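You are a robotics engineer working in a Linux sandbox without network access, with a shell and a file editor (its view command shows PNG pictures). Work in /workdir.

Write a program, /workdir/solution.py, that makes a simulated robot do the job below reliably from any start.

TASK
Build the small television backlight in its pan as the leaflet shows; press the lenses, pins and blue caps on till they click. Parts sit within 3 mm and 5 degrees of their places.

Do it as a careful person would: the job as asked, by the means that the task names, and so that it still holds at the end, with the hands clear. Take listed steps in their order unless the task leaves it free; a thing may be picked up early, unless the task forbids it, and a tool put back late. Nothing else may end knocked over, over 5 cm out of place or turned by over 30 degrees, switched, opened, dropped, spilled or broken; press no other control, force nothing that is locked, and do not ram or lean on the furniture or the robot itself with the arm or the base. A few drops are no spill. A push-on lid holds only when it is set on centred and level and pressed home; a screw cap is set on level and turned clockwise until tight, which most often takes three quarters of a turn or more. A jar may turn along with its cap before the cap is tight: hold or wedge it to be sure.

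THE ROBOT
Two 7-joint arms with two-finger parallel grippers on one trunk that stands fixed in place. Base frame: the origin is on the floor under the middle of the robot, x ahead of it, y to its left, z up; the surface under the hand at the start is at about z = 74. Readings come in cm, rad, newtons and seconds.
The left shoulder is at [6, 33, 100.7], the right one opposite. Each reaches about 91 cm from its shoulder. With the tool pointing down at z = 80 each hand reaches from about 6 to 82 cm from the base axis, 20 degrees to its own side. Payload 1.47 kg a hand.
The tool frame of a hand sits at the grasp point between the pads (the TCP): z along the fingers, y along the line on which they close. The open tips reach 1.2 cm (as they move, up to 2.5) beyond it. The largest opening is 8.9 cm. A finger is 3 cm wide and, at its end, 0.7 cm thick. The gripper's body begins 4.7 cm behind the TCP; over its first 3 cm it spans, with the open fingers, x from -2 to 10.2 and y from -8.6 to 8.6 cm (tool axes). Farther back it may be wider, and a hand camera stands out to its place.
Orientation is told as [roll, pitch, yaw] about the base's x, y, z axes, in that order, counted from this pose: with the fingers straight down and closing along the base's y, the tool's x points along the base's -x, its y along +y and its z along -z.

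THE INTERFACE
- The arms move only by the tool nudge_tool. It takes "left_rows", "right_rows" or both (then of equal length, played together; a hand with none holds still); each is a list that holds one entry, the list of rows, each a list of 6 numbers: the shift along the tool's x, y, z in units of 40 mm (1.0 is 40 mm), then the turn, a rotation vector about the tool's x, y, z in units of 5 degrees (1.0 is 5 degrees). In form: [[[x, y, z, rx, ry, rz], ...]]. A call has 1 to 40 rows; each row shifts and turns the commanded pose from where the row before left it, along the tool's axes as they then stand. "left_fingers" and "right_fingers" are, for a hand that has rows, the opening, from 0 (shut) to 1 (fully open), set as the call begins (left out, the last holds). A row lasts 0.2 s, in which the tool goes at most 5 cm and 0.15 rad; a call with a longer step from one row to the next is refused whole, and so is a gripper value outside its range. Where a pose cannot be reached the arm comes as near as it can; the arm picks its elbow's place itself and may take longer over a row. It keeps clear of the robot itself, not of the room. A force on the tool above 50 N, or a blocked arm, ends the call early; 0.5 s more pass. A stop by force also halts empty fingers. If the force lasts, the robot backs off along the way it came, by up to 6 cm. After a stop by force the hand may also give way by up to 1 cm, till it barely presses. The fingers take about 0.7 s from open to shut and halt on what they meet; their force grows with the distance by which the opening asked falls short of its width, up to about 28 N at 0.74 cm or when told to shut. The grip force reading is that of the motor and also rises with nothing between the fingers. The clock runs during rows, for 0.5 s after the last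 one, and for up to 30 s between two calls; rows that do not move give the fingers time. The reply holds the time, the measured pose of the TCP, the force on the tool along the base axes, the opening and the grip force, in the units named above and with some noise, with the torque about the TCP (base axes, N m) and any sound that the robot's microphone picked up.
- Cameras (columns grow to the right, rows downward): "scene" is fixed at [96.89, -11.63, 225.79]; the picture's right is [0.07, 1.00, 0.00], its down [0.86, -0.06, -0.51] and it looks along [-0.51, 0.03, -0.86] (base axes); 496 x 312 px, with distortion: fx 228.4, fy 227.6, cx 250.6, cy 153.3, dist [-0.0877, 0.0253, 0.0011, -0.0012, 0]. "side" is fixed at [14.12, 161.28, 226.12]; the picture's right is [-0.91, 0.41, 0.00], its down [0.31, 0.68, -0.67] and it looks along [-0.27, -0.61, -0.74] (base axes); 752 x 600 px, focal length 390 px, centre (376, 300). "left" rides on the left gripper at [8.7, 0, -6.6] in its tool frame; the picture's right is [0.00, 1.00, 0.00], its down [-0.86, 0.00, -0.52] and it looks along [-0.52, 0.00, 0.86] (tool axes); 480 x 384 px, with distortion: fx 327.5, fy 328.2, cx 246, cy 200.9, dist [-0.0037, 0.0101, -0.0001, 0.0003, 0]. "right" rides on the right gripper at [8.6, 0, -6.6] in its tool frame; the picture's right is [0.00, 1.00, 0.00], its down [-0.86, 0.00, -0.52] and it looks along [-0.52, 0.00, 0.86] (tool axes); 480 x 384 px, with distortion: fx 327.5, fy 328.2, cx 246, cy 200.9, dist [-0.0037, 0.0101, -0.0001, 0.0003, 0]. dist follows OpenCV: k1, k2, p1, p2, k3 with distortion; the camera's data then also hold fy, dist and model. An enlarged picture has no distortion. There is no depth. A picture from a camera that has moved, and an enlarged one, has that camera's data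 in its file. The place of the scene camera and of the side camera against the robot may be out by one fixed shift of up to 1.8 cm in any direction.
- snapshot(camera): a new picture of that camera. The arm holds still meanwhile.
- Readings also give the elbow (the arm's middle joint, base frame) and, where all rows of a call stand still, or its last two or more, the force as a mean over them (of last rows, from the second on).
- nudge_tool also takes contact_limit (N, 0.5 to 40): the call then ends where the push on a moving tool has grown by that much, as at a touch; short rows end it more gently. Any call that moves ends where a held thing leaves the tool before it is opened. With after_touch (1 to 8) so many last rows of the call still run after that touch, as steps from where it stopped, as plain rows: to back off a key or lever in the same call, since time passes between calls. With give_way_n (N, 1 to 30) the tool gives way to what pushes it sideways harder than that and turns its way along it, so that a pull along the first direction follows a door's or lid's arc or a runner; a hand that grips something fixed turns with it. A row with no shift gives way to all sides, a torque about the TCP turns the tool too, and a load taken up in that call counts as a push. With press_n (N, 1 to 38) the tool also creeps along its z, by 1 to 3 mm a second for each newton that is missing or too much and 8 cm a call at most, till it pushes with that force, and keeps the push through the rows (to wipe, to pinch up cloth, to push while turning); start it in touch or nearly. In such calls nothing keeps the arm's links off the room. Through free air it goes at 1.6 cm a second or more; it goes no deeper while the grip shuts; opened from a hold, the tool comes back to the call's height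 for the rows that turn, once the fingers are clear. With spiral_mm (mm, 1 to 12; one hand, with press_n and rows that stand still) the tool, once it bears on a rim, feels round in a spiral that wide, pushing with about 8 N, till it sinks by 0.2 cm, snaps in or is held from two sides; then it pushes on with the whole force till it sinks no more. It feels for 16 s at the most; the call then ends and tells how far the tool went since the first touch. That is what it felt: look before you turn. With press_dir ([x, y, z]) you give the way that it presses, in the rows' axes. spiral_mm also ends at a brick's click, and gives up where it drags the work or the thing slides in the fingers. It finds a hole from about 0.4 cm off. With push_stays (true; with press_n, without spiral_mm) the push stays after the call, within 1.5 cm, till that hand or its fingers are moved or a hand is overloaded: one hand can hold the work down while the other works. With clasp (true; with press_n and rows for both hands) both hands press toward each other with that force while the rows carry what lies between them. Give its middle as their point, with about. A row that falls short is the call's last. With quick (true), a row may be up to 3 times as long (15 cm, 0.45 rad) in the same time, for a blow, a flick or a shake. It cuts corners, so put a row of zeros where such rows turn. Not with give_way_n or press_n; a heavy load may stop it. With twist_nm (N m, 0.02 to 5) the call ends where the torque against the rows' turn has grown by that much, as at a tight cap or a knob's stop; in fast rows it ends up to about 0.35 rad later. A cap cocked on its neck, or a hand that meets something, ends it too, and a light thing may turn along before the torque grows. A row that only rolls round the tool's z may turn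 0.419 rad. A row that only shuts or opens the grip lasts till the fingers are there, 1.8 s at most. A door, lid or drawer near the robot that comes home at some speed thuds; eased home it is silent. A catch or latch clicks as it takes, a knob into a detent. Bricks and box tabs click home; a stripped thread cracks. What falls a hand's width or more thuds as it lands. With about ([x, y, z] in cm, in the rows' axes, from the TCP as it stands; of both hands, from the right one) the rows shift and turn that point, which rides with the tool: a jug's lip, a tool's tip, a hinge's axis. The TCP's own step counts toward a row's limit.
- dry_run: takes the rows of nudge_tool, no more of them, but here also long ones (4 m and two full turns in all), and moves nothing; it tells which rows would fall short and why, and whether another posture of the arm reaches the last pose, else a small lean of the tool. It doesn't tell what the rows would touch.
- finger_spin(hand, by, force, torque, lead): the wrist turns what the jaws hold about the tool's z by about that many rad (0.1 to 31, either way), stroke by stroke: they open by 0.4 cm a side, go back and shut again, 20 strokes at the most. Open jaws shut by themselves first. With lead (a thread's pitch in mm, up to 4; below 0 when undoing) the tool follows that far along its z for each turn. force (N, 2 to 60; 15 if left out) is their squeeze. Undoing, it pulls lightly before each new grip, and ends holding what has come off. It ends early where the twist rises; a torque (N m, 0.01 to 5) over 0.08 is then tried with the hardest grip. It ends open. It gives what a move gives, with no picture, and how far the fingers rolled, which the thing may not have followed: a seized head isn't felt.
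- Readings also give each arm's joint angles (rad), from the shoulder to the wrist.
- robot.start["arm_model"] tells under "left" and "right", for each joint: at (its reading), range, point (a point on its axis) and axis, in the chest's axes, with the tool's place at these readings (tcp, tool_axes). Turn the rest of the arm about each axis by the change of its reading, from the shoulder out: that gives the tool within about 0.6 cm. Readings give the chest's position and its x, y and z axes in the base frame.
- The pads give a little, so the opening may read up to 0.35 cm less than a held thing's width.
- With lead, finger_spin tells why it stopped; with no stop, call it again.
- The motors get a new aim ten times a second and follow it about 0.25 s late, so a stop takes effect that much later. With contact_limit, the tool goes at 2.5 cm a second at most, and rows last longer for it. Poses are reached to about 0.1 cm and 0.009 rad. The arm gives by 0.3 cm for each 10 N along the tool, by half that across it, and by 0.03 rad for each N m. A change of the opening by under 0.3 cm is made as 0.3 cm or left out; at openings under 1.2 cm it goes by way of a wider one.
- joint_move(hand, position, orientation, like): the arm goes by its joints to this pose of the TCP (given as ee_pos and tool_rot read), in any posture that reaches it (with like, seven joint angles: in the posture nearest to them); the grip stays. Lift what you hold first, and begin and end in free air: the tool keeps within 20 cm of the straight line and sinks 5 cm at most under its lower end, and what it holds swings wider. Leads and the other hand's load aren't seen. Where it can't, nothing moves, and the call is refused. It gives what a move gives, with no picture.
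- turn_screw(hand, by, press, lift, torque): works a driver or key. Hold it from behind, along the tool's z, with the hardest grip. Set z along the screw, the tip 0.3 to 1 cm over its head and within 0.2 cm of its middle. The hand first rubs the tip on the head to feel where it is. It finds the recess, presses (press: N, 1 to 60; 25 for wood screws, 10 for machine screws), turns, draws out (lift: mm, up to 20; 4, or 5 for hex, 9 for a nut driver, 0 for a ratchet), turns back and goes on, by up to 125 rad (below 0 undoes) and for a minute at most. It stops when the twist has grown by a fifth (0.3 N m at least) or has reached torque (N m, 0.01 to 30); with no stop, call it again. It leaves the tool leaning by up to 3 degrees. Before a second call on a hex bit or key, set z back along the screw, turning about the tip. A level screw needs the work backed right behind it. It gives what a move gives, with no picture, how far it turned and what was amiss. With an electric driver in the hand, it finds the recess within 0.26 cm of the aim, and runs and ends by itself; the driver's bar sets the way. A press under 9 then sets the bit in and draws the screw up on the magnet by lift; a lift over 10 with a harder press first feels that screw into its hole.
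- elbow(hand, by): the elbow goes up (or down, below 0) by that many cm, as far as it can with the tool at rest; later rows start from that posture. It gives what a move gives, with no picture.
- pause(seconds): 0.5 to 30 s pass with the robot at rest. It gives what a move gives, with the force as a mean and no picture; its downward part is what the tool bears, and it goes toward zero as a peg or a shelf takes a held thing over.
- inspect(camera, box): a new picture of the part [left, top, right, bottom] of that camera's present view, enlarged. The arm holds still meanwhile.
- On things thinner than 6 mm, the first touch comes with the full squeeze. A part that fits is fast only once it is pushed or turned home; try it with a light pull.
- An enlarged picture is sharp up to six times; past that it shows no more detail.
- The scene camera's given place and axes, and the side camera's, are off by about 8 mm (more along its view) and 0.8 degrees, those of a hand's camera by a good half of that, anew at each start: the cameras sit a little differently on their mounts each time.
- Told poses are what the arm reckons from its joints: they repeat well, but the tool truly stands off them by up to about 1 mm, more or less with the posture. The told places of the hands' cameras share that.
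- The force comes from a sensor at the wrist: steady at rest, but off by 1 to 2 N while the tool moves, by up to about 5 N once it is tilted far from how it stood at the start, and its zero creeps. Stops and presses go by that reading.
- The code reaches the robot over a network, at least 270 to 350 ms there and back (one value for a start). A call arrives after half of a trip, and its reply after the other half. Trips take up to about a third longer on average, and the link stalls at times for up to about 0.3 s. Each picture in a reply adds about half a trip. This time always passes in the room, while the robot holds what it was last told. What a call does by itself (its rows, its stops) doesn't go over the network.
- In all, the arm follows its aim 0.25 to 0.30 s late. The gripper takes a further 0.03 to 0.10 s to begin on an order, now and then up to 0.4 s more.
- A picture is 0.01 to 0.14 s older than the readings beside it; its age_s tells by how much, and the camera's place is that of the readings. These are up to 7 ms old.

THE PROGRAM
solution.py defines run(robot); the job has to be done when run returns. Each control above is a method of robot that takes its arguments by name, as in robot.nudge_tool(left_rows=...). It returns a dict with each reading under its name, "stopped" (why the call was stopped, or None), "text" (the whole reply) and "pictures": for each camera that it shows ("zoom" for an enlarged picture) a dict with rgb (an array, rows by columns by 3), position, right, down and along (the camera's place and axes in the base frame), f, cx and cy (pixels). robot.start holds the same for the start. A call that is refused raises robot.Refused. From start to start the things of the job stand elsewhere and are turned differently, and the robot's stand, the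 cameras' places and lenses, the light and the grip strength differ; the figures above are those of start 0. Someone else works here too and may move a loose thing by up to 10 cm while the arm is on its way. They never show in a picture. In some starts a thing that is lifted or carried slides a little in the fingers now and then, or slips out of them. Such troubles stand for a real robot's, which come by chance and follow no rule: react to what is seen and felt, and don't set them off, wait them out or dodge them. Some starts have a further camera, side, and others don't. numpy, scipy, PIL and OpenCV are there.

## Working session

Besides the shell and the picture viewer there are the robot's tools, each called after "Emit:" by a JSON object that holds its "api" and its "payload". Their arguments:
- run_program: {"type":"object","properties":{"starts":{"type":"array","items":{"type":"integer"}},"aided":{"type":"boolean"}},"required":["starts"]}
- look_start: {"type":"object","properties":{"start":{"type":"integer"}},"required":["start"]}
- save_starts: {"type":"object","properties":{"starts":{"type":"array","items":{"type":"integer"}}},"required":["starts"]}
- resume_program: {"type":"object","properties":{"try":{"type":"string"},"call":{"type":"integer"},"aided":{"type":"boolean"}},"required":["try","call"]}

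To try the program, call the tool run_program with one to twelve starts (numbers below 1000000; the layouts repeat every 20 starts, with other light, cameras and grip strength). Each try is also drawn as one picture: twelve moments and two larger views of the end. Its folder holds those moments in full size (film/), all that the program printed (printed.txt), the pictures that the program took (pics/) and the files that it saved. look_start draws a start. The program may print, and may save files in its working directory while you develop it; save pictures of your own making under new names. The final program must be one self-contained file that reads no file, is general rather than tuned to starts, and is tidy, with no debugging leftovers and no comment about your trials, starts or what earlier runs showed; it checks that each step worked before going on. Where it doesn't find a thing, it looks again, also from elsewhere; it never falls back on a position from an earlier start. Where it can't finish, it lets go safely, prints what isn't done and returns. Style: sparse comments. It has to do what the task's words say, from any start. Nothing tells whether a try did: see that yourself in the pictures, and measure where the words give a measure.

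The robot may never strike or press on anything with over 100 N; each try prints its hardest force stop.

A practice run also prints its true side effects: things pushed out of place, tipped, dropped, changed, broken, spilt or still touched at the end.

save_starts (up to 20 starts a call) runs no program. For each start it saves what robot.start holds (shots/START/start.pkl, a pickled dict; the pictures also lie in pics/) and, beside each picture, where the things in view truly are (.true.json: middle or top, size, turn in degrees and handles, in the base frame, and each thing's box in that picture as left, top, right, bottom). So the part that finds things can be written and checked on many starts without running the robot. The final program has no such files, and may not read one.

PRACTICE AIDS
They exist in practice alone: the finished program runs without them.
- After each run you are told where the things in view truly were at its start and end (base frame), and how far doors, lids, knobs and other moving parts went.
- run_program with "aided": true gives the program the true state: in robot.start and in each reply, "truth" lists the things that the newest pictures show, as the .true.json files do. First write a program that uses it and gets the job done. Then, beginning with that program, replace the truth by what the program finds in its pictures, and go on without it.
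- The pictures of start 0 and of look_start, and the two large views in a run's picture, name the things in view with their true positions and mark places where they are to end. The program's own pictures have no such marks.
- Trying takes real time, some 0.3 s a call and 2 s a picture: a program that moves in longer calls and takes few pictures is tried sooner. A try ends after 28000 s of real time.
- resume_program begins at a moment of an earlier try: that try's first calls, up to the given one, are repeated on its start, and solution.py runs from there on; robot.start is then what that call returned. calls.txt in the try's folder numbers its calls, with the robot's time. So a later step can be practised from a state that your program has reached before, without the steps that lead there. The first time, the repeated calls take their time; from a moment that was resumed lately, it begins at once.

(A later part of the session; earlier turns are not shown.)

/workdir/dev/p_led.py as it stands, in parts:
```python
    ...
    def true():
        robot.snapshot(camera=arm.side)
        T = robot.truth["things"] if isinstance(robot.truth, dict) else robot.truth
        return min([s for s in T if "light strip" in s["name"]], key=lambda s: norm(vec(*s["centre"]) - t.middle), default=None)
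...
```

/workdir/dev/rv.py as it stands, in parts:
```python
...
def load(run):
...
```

```bash
cd /workdir && cat src/34_grasps.py
```

```text
class Grasp:
    """A way to hold a thing: the tool's pose in the thing's axes, the opening on it and the opening before.

    The fingers may stop short by give; those of a thin grasp bear on the ground as they close."""

    def __init__(self, cost, pose, width, spare=0.7, give=0.0, use="fit", thin=False):
        self.cost, self.pose, self.width, self.wide = cost, pose, width, width + spare
        self.give, self.use, self.thin = give, use, thin


def pinch(rot, grip, avoid, edge=0, margin=0.1):
    """The pose of the fingertips whose pads best cover grip and keep off avoid; edge moves them to one side."""
    middle = grip.mean(0)
    grip, avoid = (grip - middle) @ rot, (avoid - middle) @ rot
    x = np.arange(-3.0, 3.0, 0.04)[:, None]
    tip = np.where(np.abs(avoid[:, 0] - x) < 1.5 + margin, avoid[:, 2] - margin, 9.0).min(1)
    tip = np.minimum(tip, grip[:, 2].max() + 0.7)
    depth = np.minimum(1.5 - np.abs(grip[:, 0] - x), tip[:, None] - grip[:, 2])
    cover = np.clip(depth, -0.05, 0.4).mean(1)
    k = np.argmax(cover - (0.5 if edge else 0.002) * np.abs(x[:, 0] - edge))
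    return Pose(middle + rot @ vec(x[k, 0], 0, tip[k]), rot), cover[k]


def behind_tips(pose, width):
    return pose.shifted(-tip_at(width) * pose.axis)


def by_corner(point, rot, tilt, width):
    """The tool pose that has the lowest corner of the fingertips at the point."""
    return Pose(point - rot @ vec(-1.5 * np.sign(tilt), 0, tip_at(width)), rot)


def strip_grasps():
    """Askew, the fingers only hold a strip that has air under it. One that lies on its face is turned end over end."""
    slants = [(skew, 0) for skew in (0, -13, 13, -26, 26)] + [(0, roll) for roll in (-9, 9, -18, 18, -28, 28)]
    for end, tilt, (skew, roll), u in itertools.product((0, 180), (29, 22, 15, 37, 45, 54, -15, -28), slants, np.arange(-4.2, 4.9, 1.0)):
        depth = 0.55 if skew else 0.2 + 0.9 * np.tan(np.radians(abs(roll)))
        pose = lying(0, 0, 0, end) @ Pose(rot=rot_x(roll)) @ by_corner(vec(u, 0, -depth), aim(skew, tilt), tilt, 1.8)
        cost = abs(tilt - 29) / 14 + abs(skew) / 6 + abs(roll) / 20 + ((u + 2.2) / 2.0) ** 2 * (1 if u < -2 else 0.5)
        extra = 1.8 / np.cos(np.radians(skew)) - 1.8 + 1.5 * np.sin(np.radians(abs(skew)))
        for spare in (0.9, 0.45):
            how = dict(width=1.8, spare=extra + spare, give=0.1 if skew else 0.33, thin=not skew)
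            yield Grasp(cost + 0.6 / spare, pose, use="shift" if roll else "fit", **how)
            if tilt < -20 and 3 < u < 4 and not skew and abs(roll) < 10:
                yield Grasp(abs(roll) / 5 + 0.6 / spare, OVERTURN @ pose, use="turn", **how)
            yield Grasp(cost + 0.6 / spare, OVERTURN @ pose, use="shift", **how)


def frame_grasps():
    """The best ones have a corner hole right under the camera."""
    places = [(u, -6.6, 0) for u in (0, -2.5, 2.5, -4.5, 4.5, -7, 7)] + [(10.6, v, 90) for v in (0, -2.5, 2.5)]
    for half, (u, v, way), end, tilt, roll in itertools.product((0, 180), places, (0, 180), (0, 12, 25, 38), (0, -12, 12)):
        pose = by_corner(vec(u, v, 0.2), aim(way + end, tilt, roll), tilt, 1.6)
        pose = pose.shifted(-1.3 * np.sign(tilt) * flat(pose.R[:, 0]))
        ahead = (6.6 if way else 10.6) - (v if way else u) * (-1 if end else 1)
        cost = tilt / 25 + abs(roll) / 3 + way / 30 + min(abs(ahead - 6.1) / 1.5, 3)
        yield Grasp(cost, lying(0, 0, 0, half) @ pose, 1.6, 1.2, 0.1)


def diffuser_grasps():
    tab = np.array([(u, 0, 0.1) for u in np.arange(11.7, 13.3, 0.2)])
    avoid = np.array([(11.5, 0, z) for z in np.arange(-2, 0.3, 0.1)] + [(u, 0, -1.2) for u in np.arange(8, 18, 0.1)])
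    for half, end, tilt, roll in itertools.product((0, 180), (0, 180), (0, 15, 30, 42), (0, -10, 10, -20, 20)):
        pose = pinch(aim(end, tilt, roll), tab, avoid)[0]
        yield Grasp(tilt / 25 + abs(roll) / 3 + end / 360, lying(0, 0, 0, half) @ behind_tips(pose, 2.4), 2.4, 1.2)
    for half, end, tilt, skew in itertools.product((0, 180), (0, 180), (30, 45), (-30, -15, 15, 30)):
        pose = by_corner(vec(12.6, 0, -0.5), aim(end + skew, tilt), tilt, 2.4)
        yield Grasp(abs(skew) / 5, lying(0, 0, 0, half) @ pose, 2.4, 1.6, use="shift")
    for half in (0, 180):
        yield Grasp(8, lying(0, 0, 0, half) @ by_corner(vec(11.6, 0, -0.2), aim(0, 8), 8, 2.4), 2.4, 1.2, 0.33, thin=True)


def reflector_grasps():
    places = [(u, -5.85, 0) for u in (0, -2, 2, -4, 4, -6, 6)] + [(9.85, v, 90) for v in (0, -2, 2)]
    for half, (u, v, way), end, tilt in itertools.product((0, 180), places, (0, 180), (0, 15, 30, 42)):
        wall = Pose((u, v, 1.78), rot_z(way) @ rot_x(26))
        pose = wall @ by_corner(vec(0, 0, -0.7 - tilt / 60), aim(end, tilt), tilt, 0.5)
        yield Grasp(tilt / 12 + (np.hypot(u, v) - 5.85) / 3, lying(0, 0, 0, half) @ pose, 0.1, 1.3)


# For each round kind: the stretches (from, to, radius) by which it can be gripped, the best first, and the
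# height that the pads must stay above when it goes in.
WAISTS = {LENS: ([(0.05, 0.58, 0.88)], 0.02), CAP: ([(0.15, 1.05, 0.65)], 0.15),
          PIN: ([(0.4, 1.05, 0.42), (0.02, 0.11, 0.7), (-0.35, -0.1, 0.2)], 0.13)}
# The leans at which it rests, each with the leans from which it settles there.
RESTS = {LENS: [(0, 0, 45), (90, 80, 97), (180, 140, 180)], CAP: [(0, 0, 33), (90, 60, 122), (180, 147, 180)],
         PIN: [(38.5, 32, 46), (106, 62, 150), (180, 151, 180)]}
# The tilt at which the tool sets down a part that it turns.
STROKES = {LENS: 75, CAP: 66, PIN: 66, STRIP: 84}


def ground_line(kind, rot, down):
    """Points along the plane on which the turned part would stand if this way were down."""
    reach = np.max(kind.solid[::7] @ rot.T @ down)
    return reach * down + np.outer(np.arange(-5, 5, 0.05), np.cross(EY, down))


@functools.lru_cache(None)
def round_pinch(kind, lean, tilt, skew, waist, use, edge):
    """For a part that leans toward the camera's side: a tool pose in its axes, the opening, the cover and the give."""
    low, high, radius = WAISTS[kind][0][waist]
    if abs(skew) == 90:
        low = high = radius = kind.middle[2]
    rot, tool = rot_z(skew) @ rot_y(lean), aim(0, tilt)
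    avoid = [ground_line(kind, rot, -UP)]
    if kind is PIN:
        points = kind.solid[np.hypot(kind.solid[:, 0], kind.solid[:, 1]) > radius + 0.1] @ rot.T
        avoid.append(points[np.abs(points[:, 1]) > radius - 0.05])
    if use == "fit":
        avoid.append(rot @ (WAISTS[kind][1] * UP) + np.outer(np.arange(-5, 5, 0.05), rot[:, 0]))
    elif use == "turn":
        avoid.append(ground_line(kind, rot, rot_y(STROKES[kind] - tilt) @ -UP))
    grip = np.outer(np.linspace(low, high, 7), rot[:, 2])
    pose, cover = pinch(tool, grip, np.vstack(avoid), edge)
    risen = pose.inv()(grip - np.arange(0.0, 0.65, 0.05)[:, None, None] * UP)
    held = np.any((np.abs(risen[..., 0]) < 1.42) & (risen[..., 2] < -0.08), axis=1)
    give = min(0.05 * np.argmin(np.r_[held[1:], False]), 0.25 if kind is PIN else 0.6)
    return Pose(rot=rot.T) @ behind_tips(pose, 2 * radius), 2 * radius, cover, give


def round_use(kind, lean, tilt):
    """What a square grip is good for, and its cost; the part leans toward the camera's side."""
    if -8 <= tilt + lean <= 50:
        best = 15 if kind is LENS else 25
        return "fit", abs(tilt - best) / 40 + abs(tilt + lean - best) / 25
    if any(lean - (STROKES[kind] - tilt) <= high and rest < lean - 25 for rest, _, high in RESTS[kind]):
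        return "turn", abs(tilt) / 25
    return "shift", abs(tilt - 25) / 25


def round_grasps(kind, lean):
    """The grasps of a part at the origin that leans toward x."""
    level = lean % 180 == 0
    turns = [(az, 1) for az in range(0, 360, 10)] if level else [(0, 1), (0, -1)]
    skews = (0,) if level else (0, -15, 15, -30, 30) + (-90, 90) * (kind is not PIN and 70 < lean < 110)
    for (az, side), tilt, skew, waist in itertools.product(turns, (25, 15, 32, 39, 46, 54, 7, 0, -8, -18, -30), skews,
                                                           range(len(WAISTS[kind][0]))):
        stance = Pose(rot=rot_z(az) @ rot_y(lean) @ rot_z(90 - 90 * side))
        use, cost = round_use(kind, side * lean, tilt)
        if use == "fit" and (waist or skew) or use == "turn" and (abs(skew) > 20 or waist and lean < 150):
            use, cost = "shift", abs(tilt - 25) / 25
        slant = abs(wrap(skew, 90))
        for edge in (0, -1.1, 1.1):
            tool, width, cover, give = round_pinch(kind, side * lean, tilt, skew, waist, use, edge)
            ways = [(1.0, 0), (0.5, 0)] + [(1.0, -14), (1.0, 14)] * (use == "shift" and not edge)
            for spare, roll in ways if cover > 0.06 else ():
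                rolled = tool @ Pose((0, 0, 2.5), rot_x(roll)) @ Pose((0, 0, -2.5))
                yield Grasp(cost + 6 * (0.4 - cover) + slant / 8 + abs(roll) / 5 + waist + 0.7 / spare + abs(edge),
                            stance @ rolled, width, spare + slant / 25, give, use)


@functools.lru_cache(40)
def all_grasps(kind, lean):
    """The grasps of a kind, and their poses stacked."""
    fixed = {STRIP: strip_grasps, FRAME: frame_grasps, DIFFUSER: diffuser_grasps, REFLECTOR: reflector_grasps}
    grasps = list(round_grasps(kind, lean) if kind.round else fixed[kind]())
    return grasps, *stack([g.pose for g in grasps])


def footing(thing, pan):
    """The axes in which the thing's grasps are told, and the lean of a round one."""
    if not thing.kind.round:
        return thing.pose, 0
    lean = round(angle(thing.pose.axis, UP))
    if min(lean, 180 - lean) < 12:
        return lying(*thing.pose.p, pan.yaw), 180 * (lean > 90)
    return lying(*thing.pose.p, heading(thing.pose.axis)), lean


def stack(poses):
    return np.array([p.p for p in poses]), np.array([p.R for p in poses])


# For each kind: its seats in the pan, how far above its seat it first meets anything, how far above it may
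# be let go, and how far the fingers open to let go.
SEATS = {STRIP: ([lying(u, 0, BED, 90) for u in BEDS], 0.6, 0.15, 0.8),
         LENS: ([lying(u, v, BED + 0.16) for u, v in LEDS], 0.2, 0.1, 0.8),
         REFLECTOR: ([lying(0, 0, BED + 0.16)], 1.9, 1.8, 0.9),
         PIN: ([lying(u, v, SOCKET + 0.01) for u, v in SOCKETS], 0.55, 0.1, 0.8),
         DIFFUSER: ([lying(0, 0, RIM)], POST_TOP - RIM, 0.9, 0.8),
         FRAME: ([lying(0, 0, RIM + 0.2)], POST_TOP - RIM - 0.2, 0.2, 0.8),
         CAP: ([lying(u, v, RIM + 1.1) for u, v in POSTS], POST_TOP - RIM - 1.1, 0.1, 0.8)}


def plan_seat(arm, heights, pan, kind, hold, width, seats):
    """The easiest (cost, seat, turn about it) for a part that sits at hold in the tool's axes, or None."""
    turns = range(0, 360, 12) if kind.round else (0, 180)
    options = [(seat, yaw) for seat in seats for yaw in turns]
    back = hold.inv()
    p, rot = stack([pan @ seat @ lying(0, 0, 0, yaw) for seat, yaw in options])
    p, rot = p + rot @ back.p, rot @ back.R
    costs = arm.strain(p, rot) + np.where((rot[:, 2, 2] < -0.55) & (rot[:, 2, 0] > -0.5), 0, np.inf)
    if kind is LENS:
        costs += 1.5 * (np.abs(rot[:, :, 1] @ pan.R[:, 0]) > 0.88)
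    for k in np.argsort(costs)[:40]:
        if np.isfinite(costs[k]):
            gap = arm.clearance(heights, Pose(p[k], rot[k]), width, width + SEATS[kind][3])
            if gap > -SEATS[kind][2] - 0.07 * (kind is STRIP):
                return costs[k] - 2 * min(gap, 0), *options[k]
    return None


def lookout(arm, heights, target):
    """The tool pose over the load's seat from which the camera sees past the load."""
    kind = arm.load.kind
    tool = target.shifted((SEATS[kind][1] + 2.2) * UP) @ arm.hold.inv()
    ahead, aside = unit(flat(tool.R[:, 0])), unit(flat(tool.R[:, 1]))
    if kind is STRIP:
        crossed = [lying(*target.p, spin) @ Pose(-target.p) @ tool for spin in (-40, 40, -25, 25)]
        swings = vec(*[abs(wrap(attitude(pose.R)[0] - attitude(arm.goal.R)[0])) for pose in crossed])
        tool = crossed[np.argmin(arm.strain(*stack(crossed)) + swings / 60 + vec(0, 0, 1, 1))]
        return tool.shifted(np.clip(0.8 - arm.clearance(heights, tool, arm.width, arm.width), 0, 3) * UP)
    if kind is FRAME:
        return tool.shifted(2.0 * aside * np.sign(aside @ (arm.shoulder - tool.p)))
    return tool.shifted((8.0 if kind is DIFFUSER and arm.hold.p[0] > 3 else -2.0) * ahead)


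def open_views(arm, heights, thing, poses):
    """Those of the tool poses from which a round part is in plain sight, made up to two views by other ones."""
    middle = thing.middle
    points = middle + ring(0, 0, 0.2, 0.6)[:, :3]
    eye = lambda pose: pose(arm.eye.p)
    sight = lambda pose: heights.in_sight(points, eye(pose))
    poses = [pose for pose in poses if sight(pose) > 0.7]
    spare = [arm.facing(middle, arm.bearing(middle) + az, tilt, 17) for az in (0, -35, 35, -70, 70) for tilt in (31, 18, 44, 5, 55)]
    while len(poses) + len(thing.views) < 2:
        eyes = [eye(pose) for pose in poses] + [view.pose.p for view in thing.views]
        novelty = lambda pose: min([25.0] + [angle(eye(pose) - middle, other - middle) for other in eyes])
        costs = arm.strain(*stack(spare)) + [-10 * sight(p) - novelty(p) / 6 + angle(eye(p) - middle, UP) / 40 for p in spare]
        poses.insert(0, spare[np.argmin(costs)])
    return poses


def ways_out(heights, thing):
    """How much of a strip is under other things (all, if one lies on it) and the shifts that free it, the shortest first."""
    under = thing.pose(slab(5.1, 0.9, 0.0)[::11])
    over = heights.at(under) - under[:, 2]
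    covered = over > 0.65
    if np.mean(covered & (over < 1.35)) > 0.004:
        return 1.0, []
    own, ways = Heights(np.zeros_like(heights.z), [thing]) if covered.any() else None, []
    for way in range(0, 360, 15) if covered.any() else ():
        shifts = np.outer(np.arange(0.3, 7.0, 0.3), rot_z(thing.pose.yaw + way) @ EX)
        trail = under + shifts[:, None]
        rise = heights.at(trail) - under[:, 2]
        blocked = np.maximum.accumulate(np.mean((rise > 0.3) & (own.close[cells(trail)] == 0), axis=1) > 0.004)
        free = np.flatnonzero(~blocked[2:] & np.all(rise[:-2] < 0.65, axis=1))
        ways += list(shifts[free[:1] + 2])
    return covered.mean(), sorted(ways, key=norm)


def plan_pick(arms, heights, thing, pan, seats, present=None):
    """The easiest (cost, arm, grasp) for the thing, or None; present is an (arm, tool pose) to keep near to.

    Without seats the thing is only to be moved."""
    kind, (axes, lean) = thing.kind, footing(thing, pan)
    covered, ways = ways_out(heights, thing) if kind is STRIP else (0.0, [])
    if covered > (0.45 if ways else 0.03):
        return None
    grasps, p, rot = all_grasps(kind, lean)
    p, rot = axes(p), axes.R @ rot
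    patience = 0.6 ** len(thing.missed)
    detour = {"fit": 0.0, "turn": 8.0 * patience, "shift": 16.0 * patience} if seats else {"fit": 0.0, "turn": 0.0, "shift": 2.0}
    own = np.array([g.cost + detour[g.use] + 8 * g.thin * abs(r[2, 1]) for g, r in zip(grasps, rot)])
    own[(rot[:, 2, 2] > -0.55) | (rot[:, 2, 0] < -0.6)] = np.inf
    unlike = lambda tool: np.linalg.norm(p - tool.p, axis=1) + 3 * np.linalg.norm(rot - tool.R, axis=(1, 2))
    for tool in thing.missed:
        own += 5 * np.exp(-unlike(tool) / 2.5)
    best, onward = None, {}
    for arm in arms:
        costs = own + arm.strain(p, rot)
        if present:
            costs += 0.3 * np.minimum(unlike(present[1]), 4) if arm is present[0] else 1.5
        for k in np.argsort(costs)[:4000]:
            if costs[k] >= (best[0] if best else np.inf):
                break
            grasp, tool = copy.copy(grasps[k]), Pose(p[k], rot[k])
            gap = arm.clearance(heights, tool, grasp.width, grasp.wide)
            if gap < -grasp.give:
                continue
            grasp.pose = thing.pose.inv() @ tool
            cost = costs[k] - 6 * min(gap, 0) - 40 * min(gap + 0.22, 0)
            if grasp.use == "fit" and seats:
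                key = (arm.side, *np.round(rot[k, 2], 2)) if kind.round else (arm.side, *np.round(grasp.pose.p, 2))
                if key not in onward:
                    onward[key] = plan_seat(arm, heights, pan, kind, grasp.pose.inv(), grasp.width, seats)
                cost += onward[key][0] if onward[key] else detour["shift"]
            if not best or cost < best[0]:
                best = cost, arm, grasp
    return best


def fallen(kind, pose):
    """How a part that is let go at this pose comes to lie: a strip that stands on its end or edge topples."""
    for rest, low, high in RESTS.get(kind, ()):
        if low <= angle(pose.axis, UP) <= high:
            return resting(kind, rot_z(heading(pose.axis)) @ rot_y(rest), pose(kind.middle), pose(kind.outside)[:, 2].min())
    for k, half in enumerate((5.1, 0.9) if kind is STRIP else ()):
        if abs(pose.R[2, k]) > 0.7:
            up = pose.R[:, k] * np.sign(pose.R[2, k])
            return lying(*(pose.p - half * up + half * unit(flat(up))), heading(up) - 90 * k)
    return pose


def stood_up(pose, tool):
    """The pose of a slanting strip once the fingers have raised it on its edge."""
    across = tool.R[:, 1] * np.sign(tool.R[:, 1] @ pose.axis)
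    along = unit(pose.R[:, 0] - across * (across @ pose.R[:, 0]))
    low = pose(STRIP.hull)[:, 2].min() + 5.1 * abs(along[2])
    middle = pose.p - across * (across @ (pose.p - tool.p))
    return Pose((*middle[:2], low + 0.9), np.c_[along, np.cross(across, along), across])


def rest_stances(arm):
    """The (cost, tilt, roll) with which the tool can set its load down."""
    kind, hold = arm.load.kind, arm.hold
    ways = [] if kind.round else [rot_x(lean) @ hold.R.T for lean in (0, 180, 57, -57)]
    _, tilt, roll = attitude(next((rot for rot in ways if rot[2, 2] < -0.45), arm.origin.R))
    if arm.grasp.use != "turn":
        return [(0.0, tilt, roll)]
    if kind is STRIP:
        return [(0.0, STROKES[kind], 0), (20.0, tilt, roll)]
    lean = lambda t: angle(aim(0, t) @ hold.axis, UP)
    return [(0.1 * abs(lean(t) - rest) + 0.15 * max(t - 70, 0), t, 0) for t in range(30, 77, 2) for rest, low, high in RESTS[kind]
            if low <= lean(t) <= high and rest < lean(tilt) - 25] + [(20.0, tilt, roll)]


def rest_poses(arm, helper, bench, heights, spared):
    """Many (cost, tool pose) at which to set the load down, away from the spared things and handy for the helper."""
    kind, hold, fingers = arm.load.kind, arm.hold, hand_points(*[round(arm.width, 1)] * 2)[0]
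    small = kind.round or kind is STRIP
    taken = (heights.z > bench.table + 0.01) | swell((Heights(bench.level, spared).z > bench.table).astype(np.uint8), 2.5 if small else 0.5)
    top = bench.top
    if not small:
        top = (1 - swell(1 - swell(top, 0.7), 0.7)) | swell(top, 2.0) & (1 - np.maximum.accumulate(top, axis=0))
    room = cv2.distanceTransform(top & (1 - taken), cv2.DIST_L2, 5) * CELL
    spots = grid(1.5, 0.0).reshape(-1, 3)
    spots = spots[(room[cells(spots)] > 2.0) & (np.linalg.norm(spots - flat(helper.shoulder), axis=1) < 76)]
    away = np.degrees(np.arctan2(*(spots - helper.shoulder)[:, 1::-1].T))
    far = np.linalg.norm(spots - flat(helper.shoulder), axis=1)
    handy = 0.3 * np.maximum(np.abs(far - 56) - 7, 0) + 0.02 * np.linalg.norm(spots - flat(arm.goal.p), axis=1)
    handy += sum(6 * np.exp(-np.linalg.norm(spots - flat(stop), axis=1) / 3) for stop in arm.load.stops)
    p, rot, costs = [], [], []
    for (cost, tilt, roll), az in itertools.product(rest_stances(arm), range(0, 360, 15)):
        r = aim(az, tilt, roll)
        held = Pose(rot=r) @ hold
        part = fallen(kind, held)
        middle = flat(part(kind.middle))
        least = room[cells(spots[:, None] + part(kind.solid[::len(kind.solid) // (40 if kind.round else 300) + 1]) - middle)].min(1)
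        own = cost + handy + np.where(least > 0.4, 0.8 * np.maximum(3.5 - least, 0) ** 2, np.inf)
        if kind.round and 20 < angle(part.axis, UP) < 160:
            own += 0.06 * np.maximum(np.abs(wrap(heading(part.axis) - away)) - 80, 0)
        elif kind is STRIP and part.axis[2] < 0:
            own += 0.1 * np.maximum(45 - np.abs(wrap(part.yaw - away, 180)), 0)
        low = min(held(kind.outside)[:, 2].min(), np.min(fingers @ r[2]) + 0.5)
        p.append(spots - middle + (bench.table - low) * UP)
        rot.append(np.broadcast_to(r, (len(spots), 3, 3)))
        costs.append(own)
    p, rot, costs = np.vstack(p), np.vstack(rot), np.concatenate(costs)
    costs += arm.strain(p, rot)
    return ((costs[k], Pose(p[k], rot[k])) for k in np.argsort(costs)[:6000])


def plan_rest(arms, arm, bench, seats, spared):
    """The tool pose at which to set the load down so that it is the easiest to take again."""
    kind, heights, pan = arm.load.kind, bench.heights(arm.load), bench.pan.pose
    helper = min(arms, key=lambda a: norm(pan.p - a.shoulder))
    best, tried = (np.inf, arm.origin), []
    if kind is DIFFUSER:
        tools = [lying(*t.pose.p, t.pose.yaw + yaw) @ arm.hold.inv() for t in bench.all(BLOCK) for yaw in (0, 180)]
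        return min(tools + [arm.origin], key=lambda tool: arm.strain(*stack([tool]))[0] + 5 * (tool is arm.origin))
    for cost, tool in rest_poses(arm, helper, bench, heights, spared):
        if cost + 3 >= best[0] or len(tried) == 6:
            break
        there = Thing(kind, fallen(kind, tool @ arm.hold))
        novel = all(norm(there.middle - p) > 4 for p in tried)
        if novel and arm.clearance(heights, tool, arm.width, arm.width + 1.2) > (-0.35 if kind.round else -1.0):
            tried.append(there.middle)
            plan = plan_pick(arms, heights, there, pan, seats)
            cost += plan[0] if plan else 60
            best = (cost, tool) if cost < best[0] else best
    return best[1]


def sweep(middle, shift, spin):
    """The steps of a shift along the bench with a spin about the middle."""
    count = max(2, int(norm(shift) / 0.4 + abs(spin) / 4))
    return [lying(*(middle + t * shift), t * spin) @ Pose(-middle) for t in np.arange(1, count + 1) / count]


def strip_touches(arms, thing, spin):
    """The (arm, tool pose, opening) with which the fingertips may bear on a strip."""
    pose, width = thing.pose, 7.6 if spin else 0.0
    points = [pose((u, 0, 0.16 * (pose.axis[2] > 0))) for u in ((0,) if spin else (0, -1.2, 1.2, -4, 4))]
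    turns = (-90, 90) if spin else (0, -20, 20, -40, 40, -60, 60, -80, 80, -100, 100)
    for point, tilt, turned, arm in itertools.product(points, (20, 12, 32, -12, 39, 46, 5, 55, 64), turns, arms):
        yield arm, by_corner(point, aim(turned + (pose.yaw if spin else arm.bearing(pose.p)), tilt), tilt, width), width


def wedges(arms, heights, thing):
    """The (arm, tool pose, opening) with which the slanted ends of the shut fingers hook a round part, the surest first."""
    points, found = thing.pose(thing.kind.underside), []
    slants = itertools.product((0, 10, 20, 32, 45, 58, -10, -20, -30), (0, -10, 10, -20, 20, -32, 32))
    for (tilt, roll), turned, arm in itertools.product(list(slants)[1:], range(-120, 121, 15), arms):
        rot = aim(arm.bearing(thing.middle) + turned, tilt, roll)
        touch, slope = points[np.argmin(points @ rot[:, 2])], angle(rot[:, 2], -UP)
        for depth in (0.45, 0.22, 0.1):
            tool = Pose(touch - rot @ vec(np.sign(tilt) * (depth - 1.5), np.sign(roll) * (0.76 - depth), tip_at(0)), rot)
            strain = arm.strain(*stack([tool]))[0]
            if strain > 2.5:
                break
            if arm.clearance(heights, tool, 0.0, 0.0) > 0.05:
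                found.append((strain + 0.5 / depth + 30 / min(slope, 30), arm, tool))
                break
    return [(arm, tool, 0.0) for _, arm, tool in sorted(found, key=lambda f: f[0])]


def plan_slide(touches, heights, steps):
    """The first of the touches with which the hand can follow the steps, or None."""
    for arm, tool, width in touches:
        way = [tool] + [step @ tool for step in steps[::-3]]
        if arm.strain(*stack(way)).max() < 2.5 and all(arm.clearance(heights, p, width, width) > 0.05 for p in way):
            return arm, tool, width
    return None


def hindrance(arms, heights, thing):
    """How far out and how hemmed in a thing lies."""
    middle = thing.middle
    about = thing.pose(slab(6.0, 3.0, 0.0)[::37]) if thing.kind is STRIP else middle + disc(2.6, 0.0)[::13]
    far = min(norm(flat(middle - arm.shoulder)) for arm in arms)
    return 0.8 * max(far - 64, 0) + 25 * np.mean(np.clip(heights.at(about) - middle[2], 0, 1))


def plan_drag(arms, heights, thing, bench, seats):
    """The drag (cost, steps, arm, tool pose, opening) to where the thing is the easiest to take, or None."""
    kind, pose, pan, top = thing.kind, thing.pose, bench.pan.pose, bench.top
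    if kind is not STRIP and not kind.round:
        return None
    ways = list(pan.yaw + np.arange(0, 360, 15 if kind.round else 90)) + list(pose.yaw + np.arange(0, 360, 30)) * (kind is STRIP)
    if kind is STRIP:
        under = pose(slab(4.9, 0.7, 0.0 if pose.axis[2] > 0 else 0.3)[::23])
        moves = [(d, 0) for d in (0.7, 1.3, 2.5, 4, 7, 11, 16)] + [(d, spin) for d in (2, 4, 7) for spin in (-25, 25, -40, 40, -60, 60)]
    else:
        under, moves = pose(kind.middle + 0.8 * (kind.underside - kind.middle)), [(0.7, 0), (1.3, 0), (2.4, 0), (4, 0), (7, 0)]
    efforts = sorted((0.4 * distance + 4 / distance + abs(spin) / 12, distance, spin) for distance, spin in moves)
    best, hooks = None, wedges(arms, heights, thing) if kind.round else None
    for (effort, distance, spin), way in itertools.product(efforts, ways):
        if best and effort + 2 > best[0] or distance * abs(np.sin(np.radians(way - pose.yaw))) > 7.1:
            continue
        ahead = rot_z(way) @ EX
        steps = sweep(thing.middle, ahead * distance, spin)
        touches = [h for h in hooks if angle(flat(h[1].axis), ahead) < 24] if kind.round else strip_touches(arms, thing, spin)
        trail = np.array([step(under) for step in steps])
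        ground = heights.at(trail)
        ceiling = np.minimum(np.minimum.accumulate(ground), under[:, 2] + 0.1) + 0.12
        base, there = ground[-1].max(), steps[-1] @ pose
        if touches and np.all(ground[1:] < ceiling[1:]) and top[cells(trail)].all() and np.mean(ground[-1] > base - 0.15) > 0.8:
            level = lying(*there.p[:2], base, there.yaw) @ (Pose() if there.axis[2] > 0 else Pose(0.14 * UP) @ OVERTURN)
            there = Thing(kind, resting(kind, there.R, there(kind.middle), base) if kind.round else level)
            plan = plan_pick(arms, heights, there, pan, seats)
            pry = not plan and plan_pry(arms, heights, there, pan)
            cost = effort + (plan[0] if plan else 25 if pry else 40 + hindrance(arms, heights, there))
            cost += sum(10 * np.exp(-norm(flat(there.middle - p)) / 2) for p in thing.stops)
            slide = (not best or cost < best[0]) and plan_slide(touches, heights, steps)
            best = (cost, steps, *slide) if slide else best
    return best


def plan_pry(arms, heights, thing, pan):
    """For a strip that lies along a bed: how one pad jams it against the far wall and swings its near end out.

    Returns the (arm, tool pose, opening, way to that wall, the swing's steps), or None."""
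    inside, width, best = pan.inv() @ thing.pose, 5.6, (np.inf, None)
    if thing.kind is not STRIP or np.any(np.abs(inside.p) > (10, 1.3, 1.0)) or abs(wrap(inside.yaw - 90, 180)) > 8:
        return None
    heights = copy.copy(heights)
    heights.close = heights.z
    for spin, end in itertools.product((26, 19, 13), (-1, 1)):
        ahead = thing.pose.R[:, 0] * end
        way = unit(flat(ahead)) * max(0.9 - inside.p[1] * np.sign(ahead @ pan.R[:, 1]), 0.05)
        there = thing.pose.shifted(way)
        steps = sweep(there.p + 5.1 * ahead, 0.03 * spin * unit(way), spin * np.sign(np.cross(ahead, there.p - pan.p)[2]))
        for side, tilt, offset, arm in itertools.product((-1, 1), (22, 15, 29, -15, -22), np.arange(-0.75, 0.8, 0.15), arms):
            cost = (26 - spin) / 4 + abs(tilt - 22) / 20 + abs(offset) + 0.3 * norm(way)
            rot = rot_z(heading(ahead) - 90 * side) @ rot_x(3.5 * side) @ aim(0, tilt)
            corner = flat(there(vec(-5.24 * end, offset, 0))) + (pan.p[2] + FLOOR) * UP
            tool = by_corner(corner - rot[:, 1] * side * width / 2, rot, tilt, width)
            poses = [tool] + [step @ tool.shifted(1.4 * UP) for step in steps[::-2]]
            cost += arm.strain(*stack(poses)).max() if cost < best[0] else 0
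            if cost < best[0] and all(arm.clearance(heights, pose, width, width) > -0.07 for pose in poses):
                best = cost, (arm, tool, width, way, steps)
    return best[1]
```

View /workdir/out/m.png

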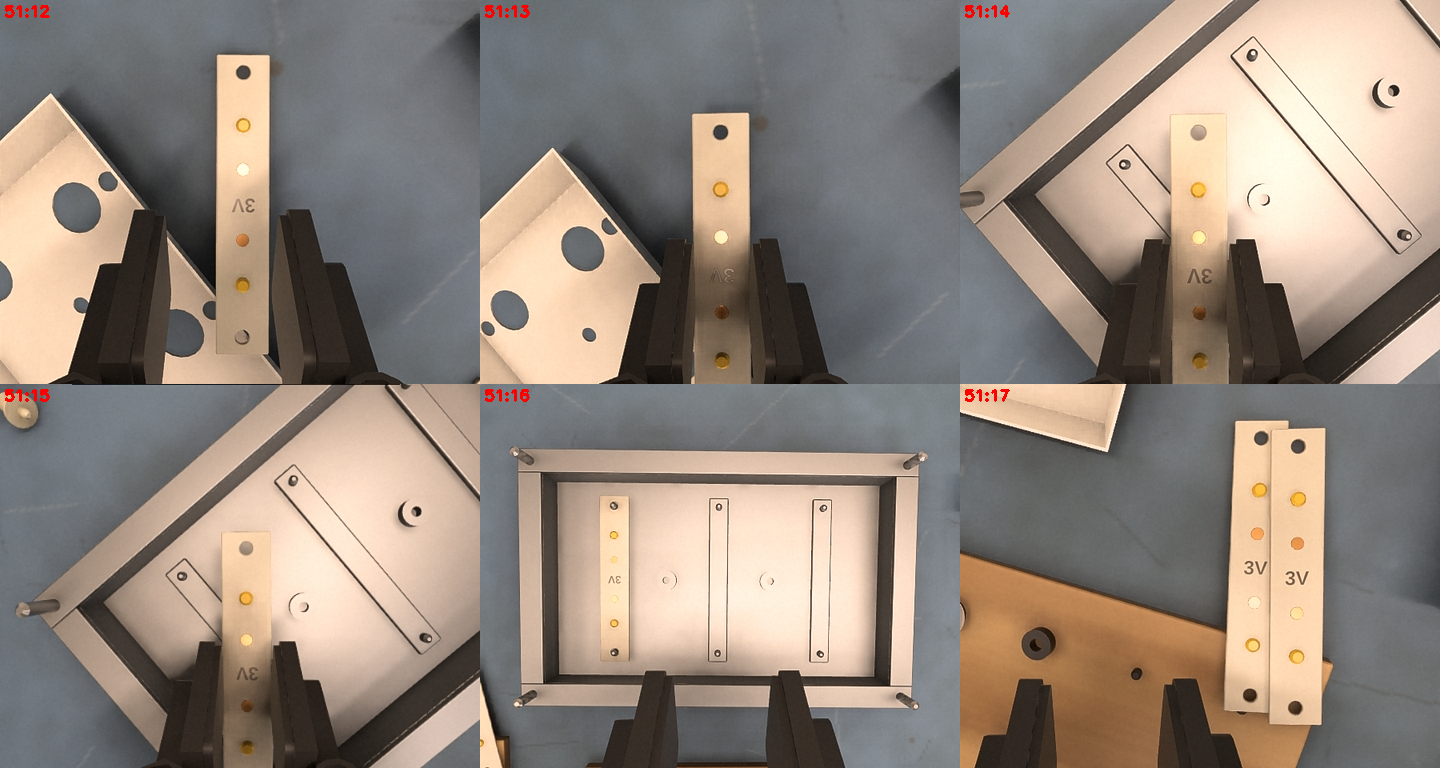

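```bash
cd /workdir && cat src/42_measure.py src/25_heights.py; grep -h "light strip" shots/11/pics/*scene.true.json | head -3; python3 - <<'E'
import json,glob
for f in glob.glob('/workdir/shots/11/pics/*.true.json')[:1]:
    d=json.load(open(f))
    for t in (d if isinstance(d,list) else d.get('things',d)):
        if 'strip' in t['name'] or 'board' in t['name']: print(t)
E
```

```text
def has_hole(views, pose):
    """Whether the end of a cap that shows best is its open one, and which end that is (0 or 1)."""
    ends = [(view, end) for view in views for end in (0, 1)]
    view, end = max(ends, key=lambda e: (2 * e[1] - 1) * pose.axis @ unit(e[0].pose.p - pose.p))
    inner, outer = [tint([view], pose(ring(0, 0, 1.19 * end, r)[:, :3]), vec(0.2, 0.4, 0.4)) for r in (0.17, 0.48)]
    return np.isfinite(inner + outer).any() and np.nanmedian(outer) - np.nanmean(inner) > 0.15, end


def remeasure(thing, heights, doubt=0.0):
    """The thing's pose in its close views, or None if it isn't where it was; doubt lets a poorer match pass."""
    kind, views, pose = thing.kind, thing.views, thing.pose
    if kind.round:
        return remeasure_round(views, kind, pose, heights, doubt)
    if kind is STRIP:
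        return remeasure_strip(views, pose, heights)
    found = fit(views, kind.shape, pose, (0.5, 0.5, 0.1, 0.5, 0.5, 2), (1.0, 0.4, 0.15, 0.1))
    print("      large", round(found.score, 2), found.p, angle(found.axis, UP))  # DEV
    found = levelled(views, kind, kind.shape, found, heights)
    return found if found.score > (0.68 if kind is not FRAME and thing.lost_at is None else 0.45) else None


def bearing_height(heights, kind, pose):
    """The height of what a round part rests on."""
    points = pose(exposed(kind, pose.R).solid[::9])
    levels = np.percentile(heights.at(points), (25, 50, 75), method="nearest")
    return float(min(levels, key=lambda z: abs(z - points[:, 2].min())))


def remeasure_round(views, kind, pose, heights, doubt):
    middle = pose(exposed(kind, pose.R).middle)
    for view in views:
        view.hidden |= heights.shade(view, middle[2] + 0.45)
    shown = lambda view: np.mean(view.holds(view.project(pose(kind.solid[::9]))))
    views = [view for view in sorted(views[::-1], key=lambda v: -round(shown(v), 1)) if shown(view) > 0.4] or views
    views = [heights.without_edges(view) if kind is LENS else view for view in views]
    found = None
    for shift in np.vstack([np.zeros(3), ring(0, 0, 0, 0.7, n=6)[:, :3], ring(0, 0, 0, 1.5, n=8)[:, :3]]):
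        if found is None or found.score < (0.62 if norm(shift) < 1 else 0.52):
            other = fit_round(views, kind, middle + shift, bearing_height(heights, kind, pose.shifted(shift)), pose)
            other.score -= unlikely(heights, other(kind.middle)) * (kind is LENS)
            found = other if found is None or other.score > found.score else found
    lean = min(RESTS[kind], key=lambda rest: abs(rest[0] - angle(found.axis, UP)))[0]
    rested = resting(kind, rot_z(heading(found.axis)) @ rot_y(lean), found(kind.middle), bearing_height(heights, kind, found))
    rested = fit(views, exposed(kind, rested.R).shape, rested, (0.1, 0.1, 0.03, 0, 0, 5), (0.2, 0.1), 120)
    rested.score = likeness(views, kind, rested) - unlikely(heights, rested(kind.middle)) * (kind is LENS)
    print("      round", round(found.score, 2), round(angle(found.axis, UP)), round(rested.score, 2), found(kind.middle), rested(kind.middle))  # DEV
    found = rested if rested.score > found.score - 0.04 else found
    if found.score < (0.5 - 0.4 * doubt if kind is LENS else 0.48 - doubt):
        return None
    if kind is CAP:
        hole, end = has_hole(views, found)
        if hole == bool(end):
            return overturned(found, Pose(1.19 * UP, rot_x(180)))
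    return found


def remeasure_strip(views, pose, heights):
    for view in views:
        view.hidden |= heights.shade(view, pose(STRIP.hull)[:, 2].max() + 0.2)
    pose = pose if pose.axis[2] > 0 else overturned(pose)
    starts = [pose] + [Pose(pose.p + dz * UP, aim_strip(pose) @ rot_x(roll)) for dz in (-0.6, 0, 0.6) for roll in (-25, 0, 25)]
    starts += [pose @ Pose(u * EX) for u in (-1.2, 1.2)]
    fits = [fit(views, STRIP_FRONT, start, (0.3, 0.3, 0.3, 7, 7, 2), (0.6, 0.3, 0.15, 0.08), 300) for start in starts]
    found = max(fits, key=lambda f: f.score + 0.1 * lit(views, f))
    print("      strip", round(found.score, 2), lit(views, found), found.p, angle(found.axis, UP))  # DEV
    if shows_back(views, found):
        found = fit(views, STRIP_BACK, found, (0.1, 0.1, 0.2, 5, 2, 1), (0.3, 0.15, 0.08), 300)
        print("      back", round(found.score, 2), found.p, angle(found.axis, UP))  # DEV
        return grounded(overturned(levelled(views, STRIP, STRIP_BACK, found, heights, 0.14)), heights) if found.score > 0.5 else None
    found = levelled(views, STRIP, STRIP_FRONT, found, heights)
    return grounded(found, heights) if found.score > (0.72, 0.5, 0.35)[lit(views, found)] else None


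def grounded(pose, heights):
    """A strip's pose, lowered a little so that it bears on what is under it."""
    points = pose(STRIP.outside)
    gaps = points[:, 2] - heights.at(points)
    gaps = np.sort(gaps[gaps > -0.35])
    if len(gaps) > 50 and gaps[4] < 0.45:
        print("      grounded", round(gaps[4], 2))  # DEV
        pose.p[2] -= max(gaps[4], min(0.0, points[:, 2].min() - heights.z.min()))
    return pose


def levelled(views, kind, shape, pose, heights, gap=0.0):
    """The pose lying level, this gap over what is under it, if that suits the views about as well."""
    bases = set(gap + np.percentile(heights.at(pose(kind.underside)), (20, 60, 94), method="nearest"))
    fits = [fit(views, shape, lying(*pose.p[:2], z, pose.yaw), (0.2, 0.2, 0, 0, 0, 1), (0.5, 0.2, 0.08), 300)
            for z in bases if abs(z - pose.p[2]) < 0.7]
    best = max(fits, key=lambda f: f.score, default=pose)
    print("      level", round(best.score, 2), best.p)  # DEV
    if best.score > pose.score - 0.08:
        return best
    if angle(pose.axis, UP) < 4 and abs(best.p[2] - pose.p[2]) < 0.25:
        pose.p[2], pose.R = best.p[2], rot_z(pose.yaw)
    return pose


def aim_strip(pose):
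    """The strip's axes without its roll about its length."""
    along = pose.R[:, 0]
    return rot_z(heading(along)) @ rot_y(angle(along, UP) - 90)


def landmarks(bench):
    """The edges by which the pan is placed, as far as it is built."""
    fitted = lambda kind: [t for t in bench.all(kind) if t.seat is not None]
    if fitted(FRAME):
        return Shape(moved(FRAME.shape.rows, fitted(FRAME)[0].seat))
    if fitted(DIFFUSER):
        return Shape(moved(DIFFUSER.shape.rows, fitted(DIFFUSER)[0].seat))
    if fitted(REFLECTOR):
        return Shape(loop(oblong(11.27, 7.27), RIM), *[ring(u, v, SOCKET, 0.21, -1, 16) for u, v in SOCKETS])
    covered = [t.seat.p[0] for t in fitted(STRIP)]
    return Shape(RIM_EDGES, BED_EDGES[[all(abs(u - c) > 1.2 for c in covered) for u in BED_EDGES[:, 0]]])


def shroud(view, kind, pose):
    """Leaves out of the view what the part hides."""
    bars = [((-11.4, v - 0.8), (11.4, v + 0.8)) for v in (-6.6, 6.6)] + [((u - 0.8, -7.4), (u + 0.8, 7.4)) for u in (-10.6, 10.6)]
    plates = [((-11.1, -7.1), (11.1, 7.1)), ((-13.3, -1.2), (13.3, 1.2))]
    low, high = kind.hull.min(0), kind.hull.max(0)
    for a, b in {FRAME: bars, DIFFUSER: plates}.get(kind, [(low[:2], high[:2])]):
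        points = pose(box_points(vec(*a, low[2]), vec(*b, high[2]), 1.0))
        ahead = points[(points - view.pose.p) @ view.pose.axis > 1.0]
        if len(ahead):
            view.cover(ahead)


def measure_hold(view, kind, hold):
    """How the part sits in the hand: as it was taken, unless another pose suits the view clearly better."""
    wide = {LENS: (0.3, 0.04, 0.05, 0, 0, 0), STRIP: (0.4, 0.15, 0.4, 4, 8, 3)}.get(kind, (0.3, 0.04, 0.3, 1, 10, 1) if kind.round else (0.4, 0.3, 0.3, 3, 3, 2))
    held = kind.shape
    if kind is STRIP:
        held = STRIP_FRONT if (view.tool @ hold).axis[2] > 0 else Shape(moved(STRIP_BACK.rows, OVERTURN))
    elif kind in (LENS, CAP):
        held = Shape(held.edges((view.tool @ hold).inv()(view.pose.p)))
    loose = fit([view], held, hold, wide, (0.7, 0.35, 0.15, 0.07), axes=view.tool)
    level = Pose(view.tool.p)
    start = level.inv() @ view.tool @ hold
    firm = fit([view], held, start, (0.1, 0.1, 0, 0, 0, 0 if kind.round else 1), (0.3, 0.15, 0.07), axes=level)
    print("      hold firm %.2f" % firm.score, firm.p - start.p, round(wrap(firm.yaw - start.yaw), 2), "loose %.2f" % loose.score, view.tool.R @ (loose.p - hold.p), np.degrees(rotvec_of(loose.R @ hold.R.T)))  # DEV
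    end_on = kind is CAP and abs(start.axis @ unit(view.pose.p - view.tool(hold.p))) > 0.98
    return loose if loose.score > firm.score + 0.09 + 0.2 * end_on else view.tool.inv() @ level @ firm


def measure_pan(views, bench, turning=1.0):
    leeway = (0.3, 0.3, 0.05, 0.1 * turning, 0.1 * turning, turning)
    return fit(views, landmarks(bench), bench.pan.pose, leeway, (0.9, 0.4, 0.2, 0.1))


def measure_seat(view, bench, kind, seat):
    """The seat as placed by what lies right at it."""
    if kind is LENS:
        strip = min((t.seat for t in bench.all(STRIP)), key=lambda s: norm(s.p - (bench.pan.pose.inv() @ seat).p))
        marks = moved(STRIP.shape.rows, seat.inv() @ bench.pan.pose @ strip)
        marks = np.vstack([marks[np.abs(marks[:, 1]) < 3], ring(0, 0, 0.1, 0.245, 0, 30)])
    elif kind is PIN:
        marks = ring(0, 0, 0, 0.21, -1, 24)
    else:
        return seat
    found = fit([view], Shape(marks), seat, (0.08, 0.08, 0, 0, 0, 0), (0.25, 0.1))
    print("      seat %.2f" % found.score, found.p - seat.p)  # DEV
    return found if found.score > 0.4 else seat
AREA = (vec(30.0, -82.0), vec(100.0, 56.0))
CELL = 0.1


def grid(step, z):
    x, y = np.meshgrid(*[a + step * np.arange(round((b - a) / step)) for a, b in zip(*AREA)], indexing="ij")
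    return np.stack([x, y, np.full_like(x, z)], -1)


def cells(points):
    last = np.round((AREA[1] - AREA[0]) / CELL) - 1
    k = np.clip(np.round((np.asarray(points)[..., :2] - AREA[0]) / CELL), 0, last).astype(int)
    return k[..., 0], k[..., 1]


def swell(field, radius):
    return cv2.dilate(field, cv2.getStructuringElement(cv2.MORPH_ELLIPSE, (2 * int(round(radius / CELL)) + 1,) * 2))


class Thing:
    def __init__(self, kind, pose):
        self.kind, self.pose = kind, pose
        self.seat = None
        self.views, self.missed, self.stops, self.tries = [], [], [], 0
        self.measured = self.cramped = False
        self.lost_at = None

    @property
    def middle(self):
        return self.pose(self.kind.middle)

    @property
    def sure(self):
        return self.measured or self.pose.score > 0.62


class Heights:
    """How high things stand over each spot of the bench."""

    def __init__(self, ground, things):
        self.z, self.things = ground.copy(), things
        for thing in things:
            points = thing.pose(thing.kind.solid)
            tops = np.maximum(points[:, 2], ground[cells(points)] + 0.08)
            np.maximum.at(self.z, cells(points), tops.astype(np.float32))
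        self.close, self.wide = swell(self.z, 0.1), swell(self.z, 0.7)

    def only(self, *kinds):
        return Heights(np.full_like(self.z, self.z.min()), [t for t in self.things if t.kind in kinds])

    def at(self, points):
        return self.z[cells(points)]

    def gap(self, points, wide=False):
        return float(np.min(points[:, 2] - (self.wide if wide else self.close)[cells(points)]))

    def in_sight(self, points, eye):
        """The share of the points that nothing hides from the eye."""
        ways = (eye - points) / (eye[2] - points[:, 2:])
        trail = points[:, None] + ways[:, None] * np.arange(0.3, 4.6, 0.15)[:, None]
        return float(np.mean(np.all(trail[..., 2] > self.at(trail), axis=1)))

    def without_edges(self, view):
        """The view, less the edges that belong to the known things."""
        view = copy.copy(view)
        view.hidden = view.hidden.copy()
        for thing in self.things:
            rows = thing.kind.shape.edges(thing.pose.inv()(view.pose.p))
            rows = moved(np.vstack([rows, *CREASES.get(thing.kind, ())]), thing.pose)
            rows = rows[unit(rows[:, :3] - view.pose.p) @ view.pose.axis > 0.6]
            if len(rows):
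                width = max(1, round(0.24 * view.f[0] / np.median(np.linalg.norm(rows[:, :3] - view.pose.p, axis=1))))
                ends = np.stack([view.project(rows[:, :3] + half * rows[:, 3:6]) for half in (-0.17, 0.17)], 1)
                cv2.polylines(view.hidden, np.round(ends).astype(np.int32), False, 1, width)
        return view

    def shade(self, view, table):
        """The pixels of a view that show something standing on the bench."""
        h, w = view.rgb.shape[:2]
        rays = view.rays(np.stack(np.meshgrid(np.arange(0.5, w, 2), np.arange(0.5, h, 2)), -1))
        mask = np.zeros(rays.shape[:2], bool)
        for z in table + vec(0.04, 0.7, 1.2, 1.7, 2.15, 2.65, 3.7, 4.6):
            mask |= self.close[cells(view.pose.p + rays * (z - view.pose.p[2]) / np.minimum(rays[..., 2:], -1e-3))] >= z
        return cv2.resize(cv2.dilate(mask.astype(np.uint8), np.ones((2, 2), np.uint8)), (w, h)) > 0
{"time_s": 0.0, "things": [{"name": "small backlight pan", "centre": [66.1, -11.5, 76.3], "size": [22.6, 14.6, 4.7], "yaw": -91.0, "tilt": 0, "foot_top_z": [74.0, 78.7], "box": [344, 144, 382, 172]}, {"name": "short light strip", "centre": [58.6, 4.1, 74.8], "size": [1.8, 10.2, 0.3], "yaw": -75.0, "tilt": 11, "foot_top_z": [74.0, 75.6], "box": [334, 145, 346, 149]}, {"name": "short light strip", "centre": [73.7, 8.4, 75.2], "size": [1.8, 10.2, 0.3], "yaw": 48.0, "tilt": 15, "foot_top_z": [74.0, 76.4], "box": [350, 137, 365, 144]}, {"name": "short light strip", "centre": [58.6, 5.5, 74.8], "size": [1.8, 10.2, 0.3], "yaw": -77.0, "tilt": 9, "foot_top_z": [74.0, 75.6]}, {"name": "small white reflector", "centre": [71.2, 17.0, 74.9], "size": [19.7, 11.7, 1.8], "yaw": -2.0, "tilt": 0, "foot_top_z": [74.0, 75.7], "box": [332, 127, 365, 140]}, {"name": "small diffuser",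 "centre": [70.2, -40.1, 76.1], "size": [26.6, 14.2, 0.2], "yaw": -96.0, "tilt": 0, "foot_top_z": [76.0, 76.2], "box": [374, 172, 415, 207]}, {"name": "black panel frame", "centre": [50.0, -41.7, 74.4], "size": [22.8, 14.8, 0.9], "yaw": -96.0, "tilt": 0, "foot_top_z": [74.0, 74.9], "box": [342, 182, 385, 217]}, {"name": "round lens", "centre": [48.6, 24.5, 75.8], "size": [1.8, 1.8, 0.8], "yaw": -90.0, "tilt": 0, "foot_top_z": [75.4, 76.2]}, {"name": "round lens", "centre": [48.6, 20.5, 75.8], "size": [1.8, 1.8, 0.8], "yaw": -90.0, "tilt": 0, "foot_top_z": [75.4, 76.2]}, {"name": "round lens", "centre": [48.6, 16.5, 75.8], "size": [1.8, 1.8, 0.8], "yaw": -90.0, "tilt": 0, "foot_top_z": [75.4, 76.2]}, {"name": "round lens", "centre": [53.6, 24.5, 75.8], "size": [1.8, 1.8, 0.8], "yaw": -90.0, "tilt": 0, "foot_top_z": [75.4, 76.2]}, {"name": "round lens", "centre": [53.6, 20.5, 75.8], "size": [1.8, 1.8, 0.8], "yaw": -90.0, "tilt": 0, "foot_top_z": [75.4, 76.2]}, {"name": "round lens", "centre": [53.6, 16.5, 75.8], "size": [1.8, 1.8, 0.8], "yaw": -90.0, "tilt": 0, "foot_top_z": [75.4, 76.2]}, {"name": "support pin", "centre": [41.2, 5.1, 74.5], "size": [1.4, 1.4, 2.2], "yaw": 134.0, "tilt": 106, "foot_top_z": [73.3, 75.8]}, {"name": "support pin", "centre": [81.3, -4.4, 74.5], "size": [1.4, 1.4, 2.2], "yaw": -63.0, "tilt": 106, "foot_top_z": [73.3, 75.8]}, {"name": "blue push cap", "centre": [42.8, 10.6, 74.6], "size": [1.3, 1.3, 1.2], "yaw": 11.0, "tilt": 0, "foot_top_z": [74.0, 75.2]}]}
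{'name': 'short light strip', 'centre': [58.6, 4.1, 74.8], 'size': [1.8, 10.2, 0.3], 'yaw': -75.0, 'tilt': 11, 'foot_top_z': [74.0, 75.6], 'box': [132, 315, 154, 327]}
{'name': 'short light strip', 'centre': [73.7, 8.4, 75.2], 'size': [1.8, 10.2, 0.3], 'yaw': 48.0, 'tilt': 15, 'foot_top_z': [74.0, 76.4], 'box': [98, 333, 117, 335]}
{'name': 'short light strip', 'centre': [58.6, 5.5, 74.8], 'size': [1.8, 10.2, 0.3], 'yaw': -77.0, 'tilt': 9, 'foot_top_z': [74.0, 75.6], 'box': [133, 317, 154, 328]}
```

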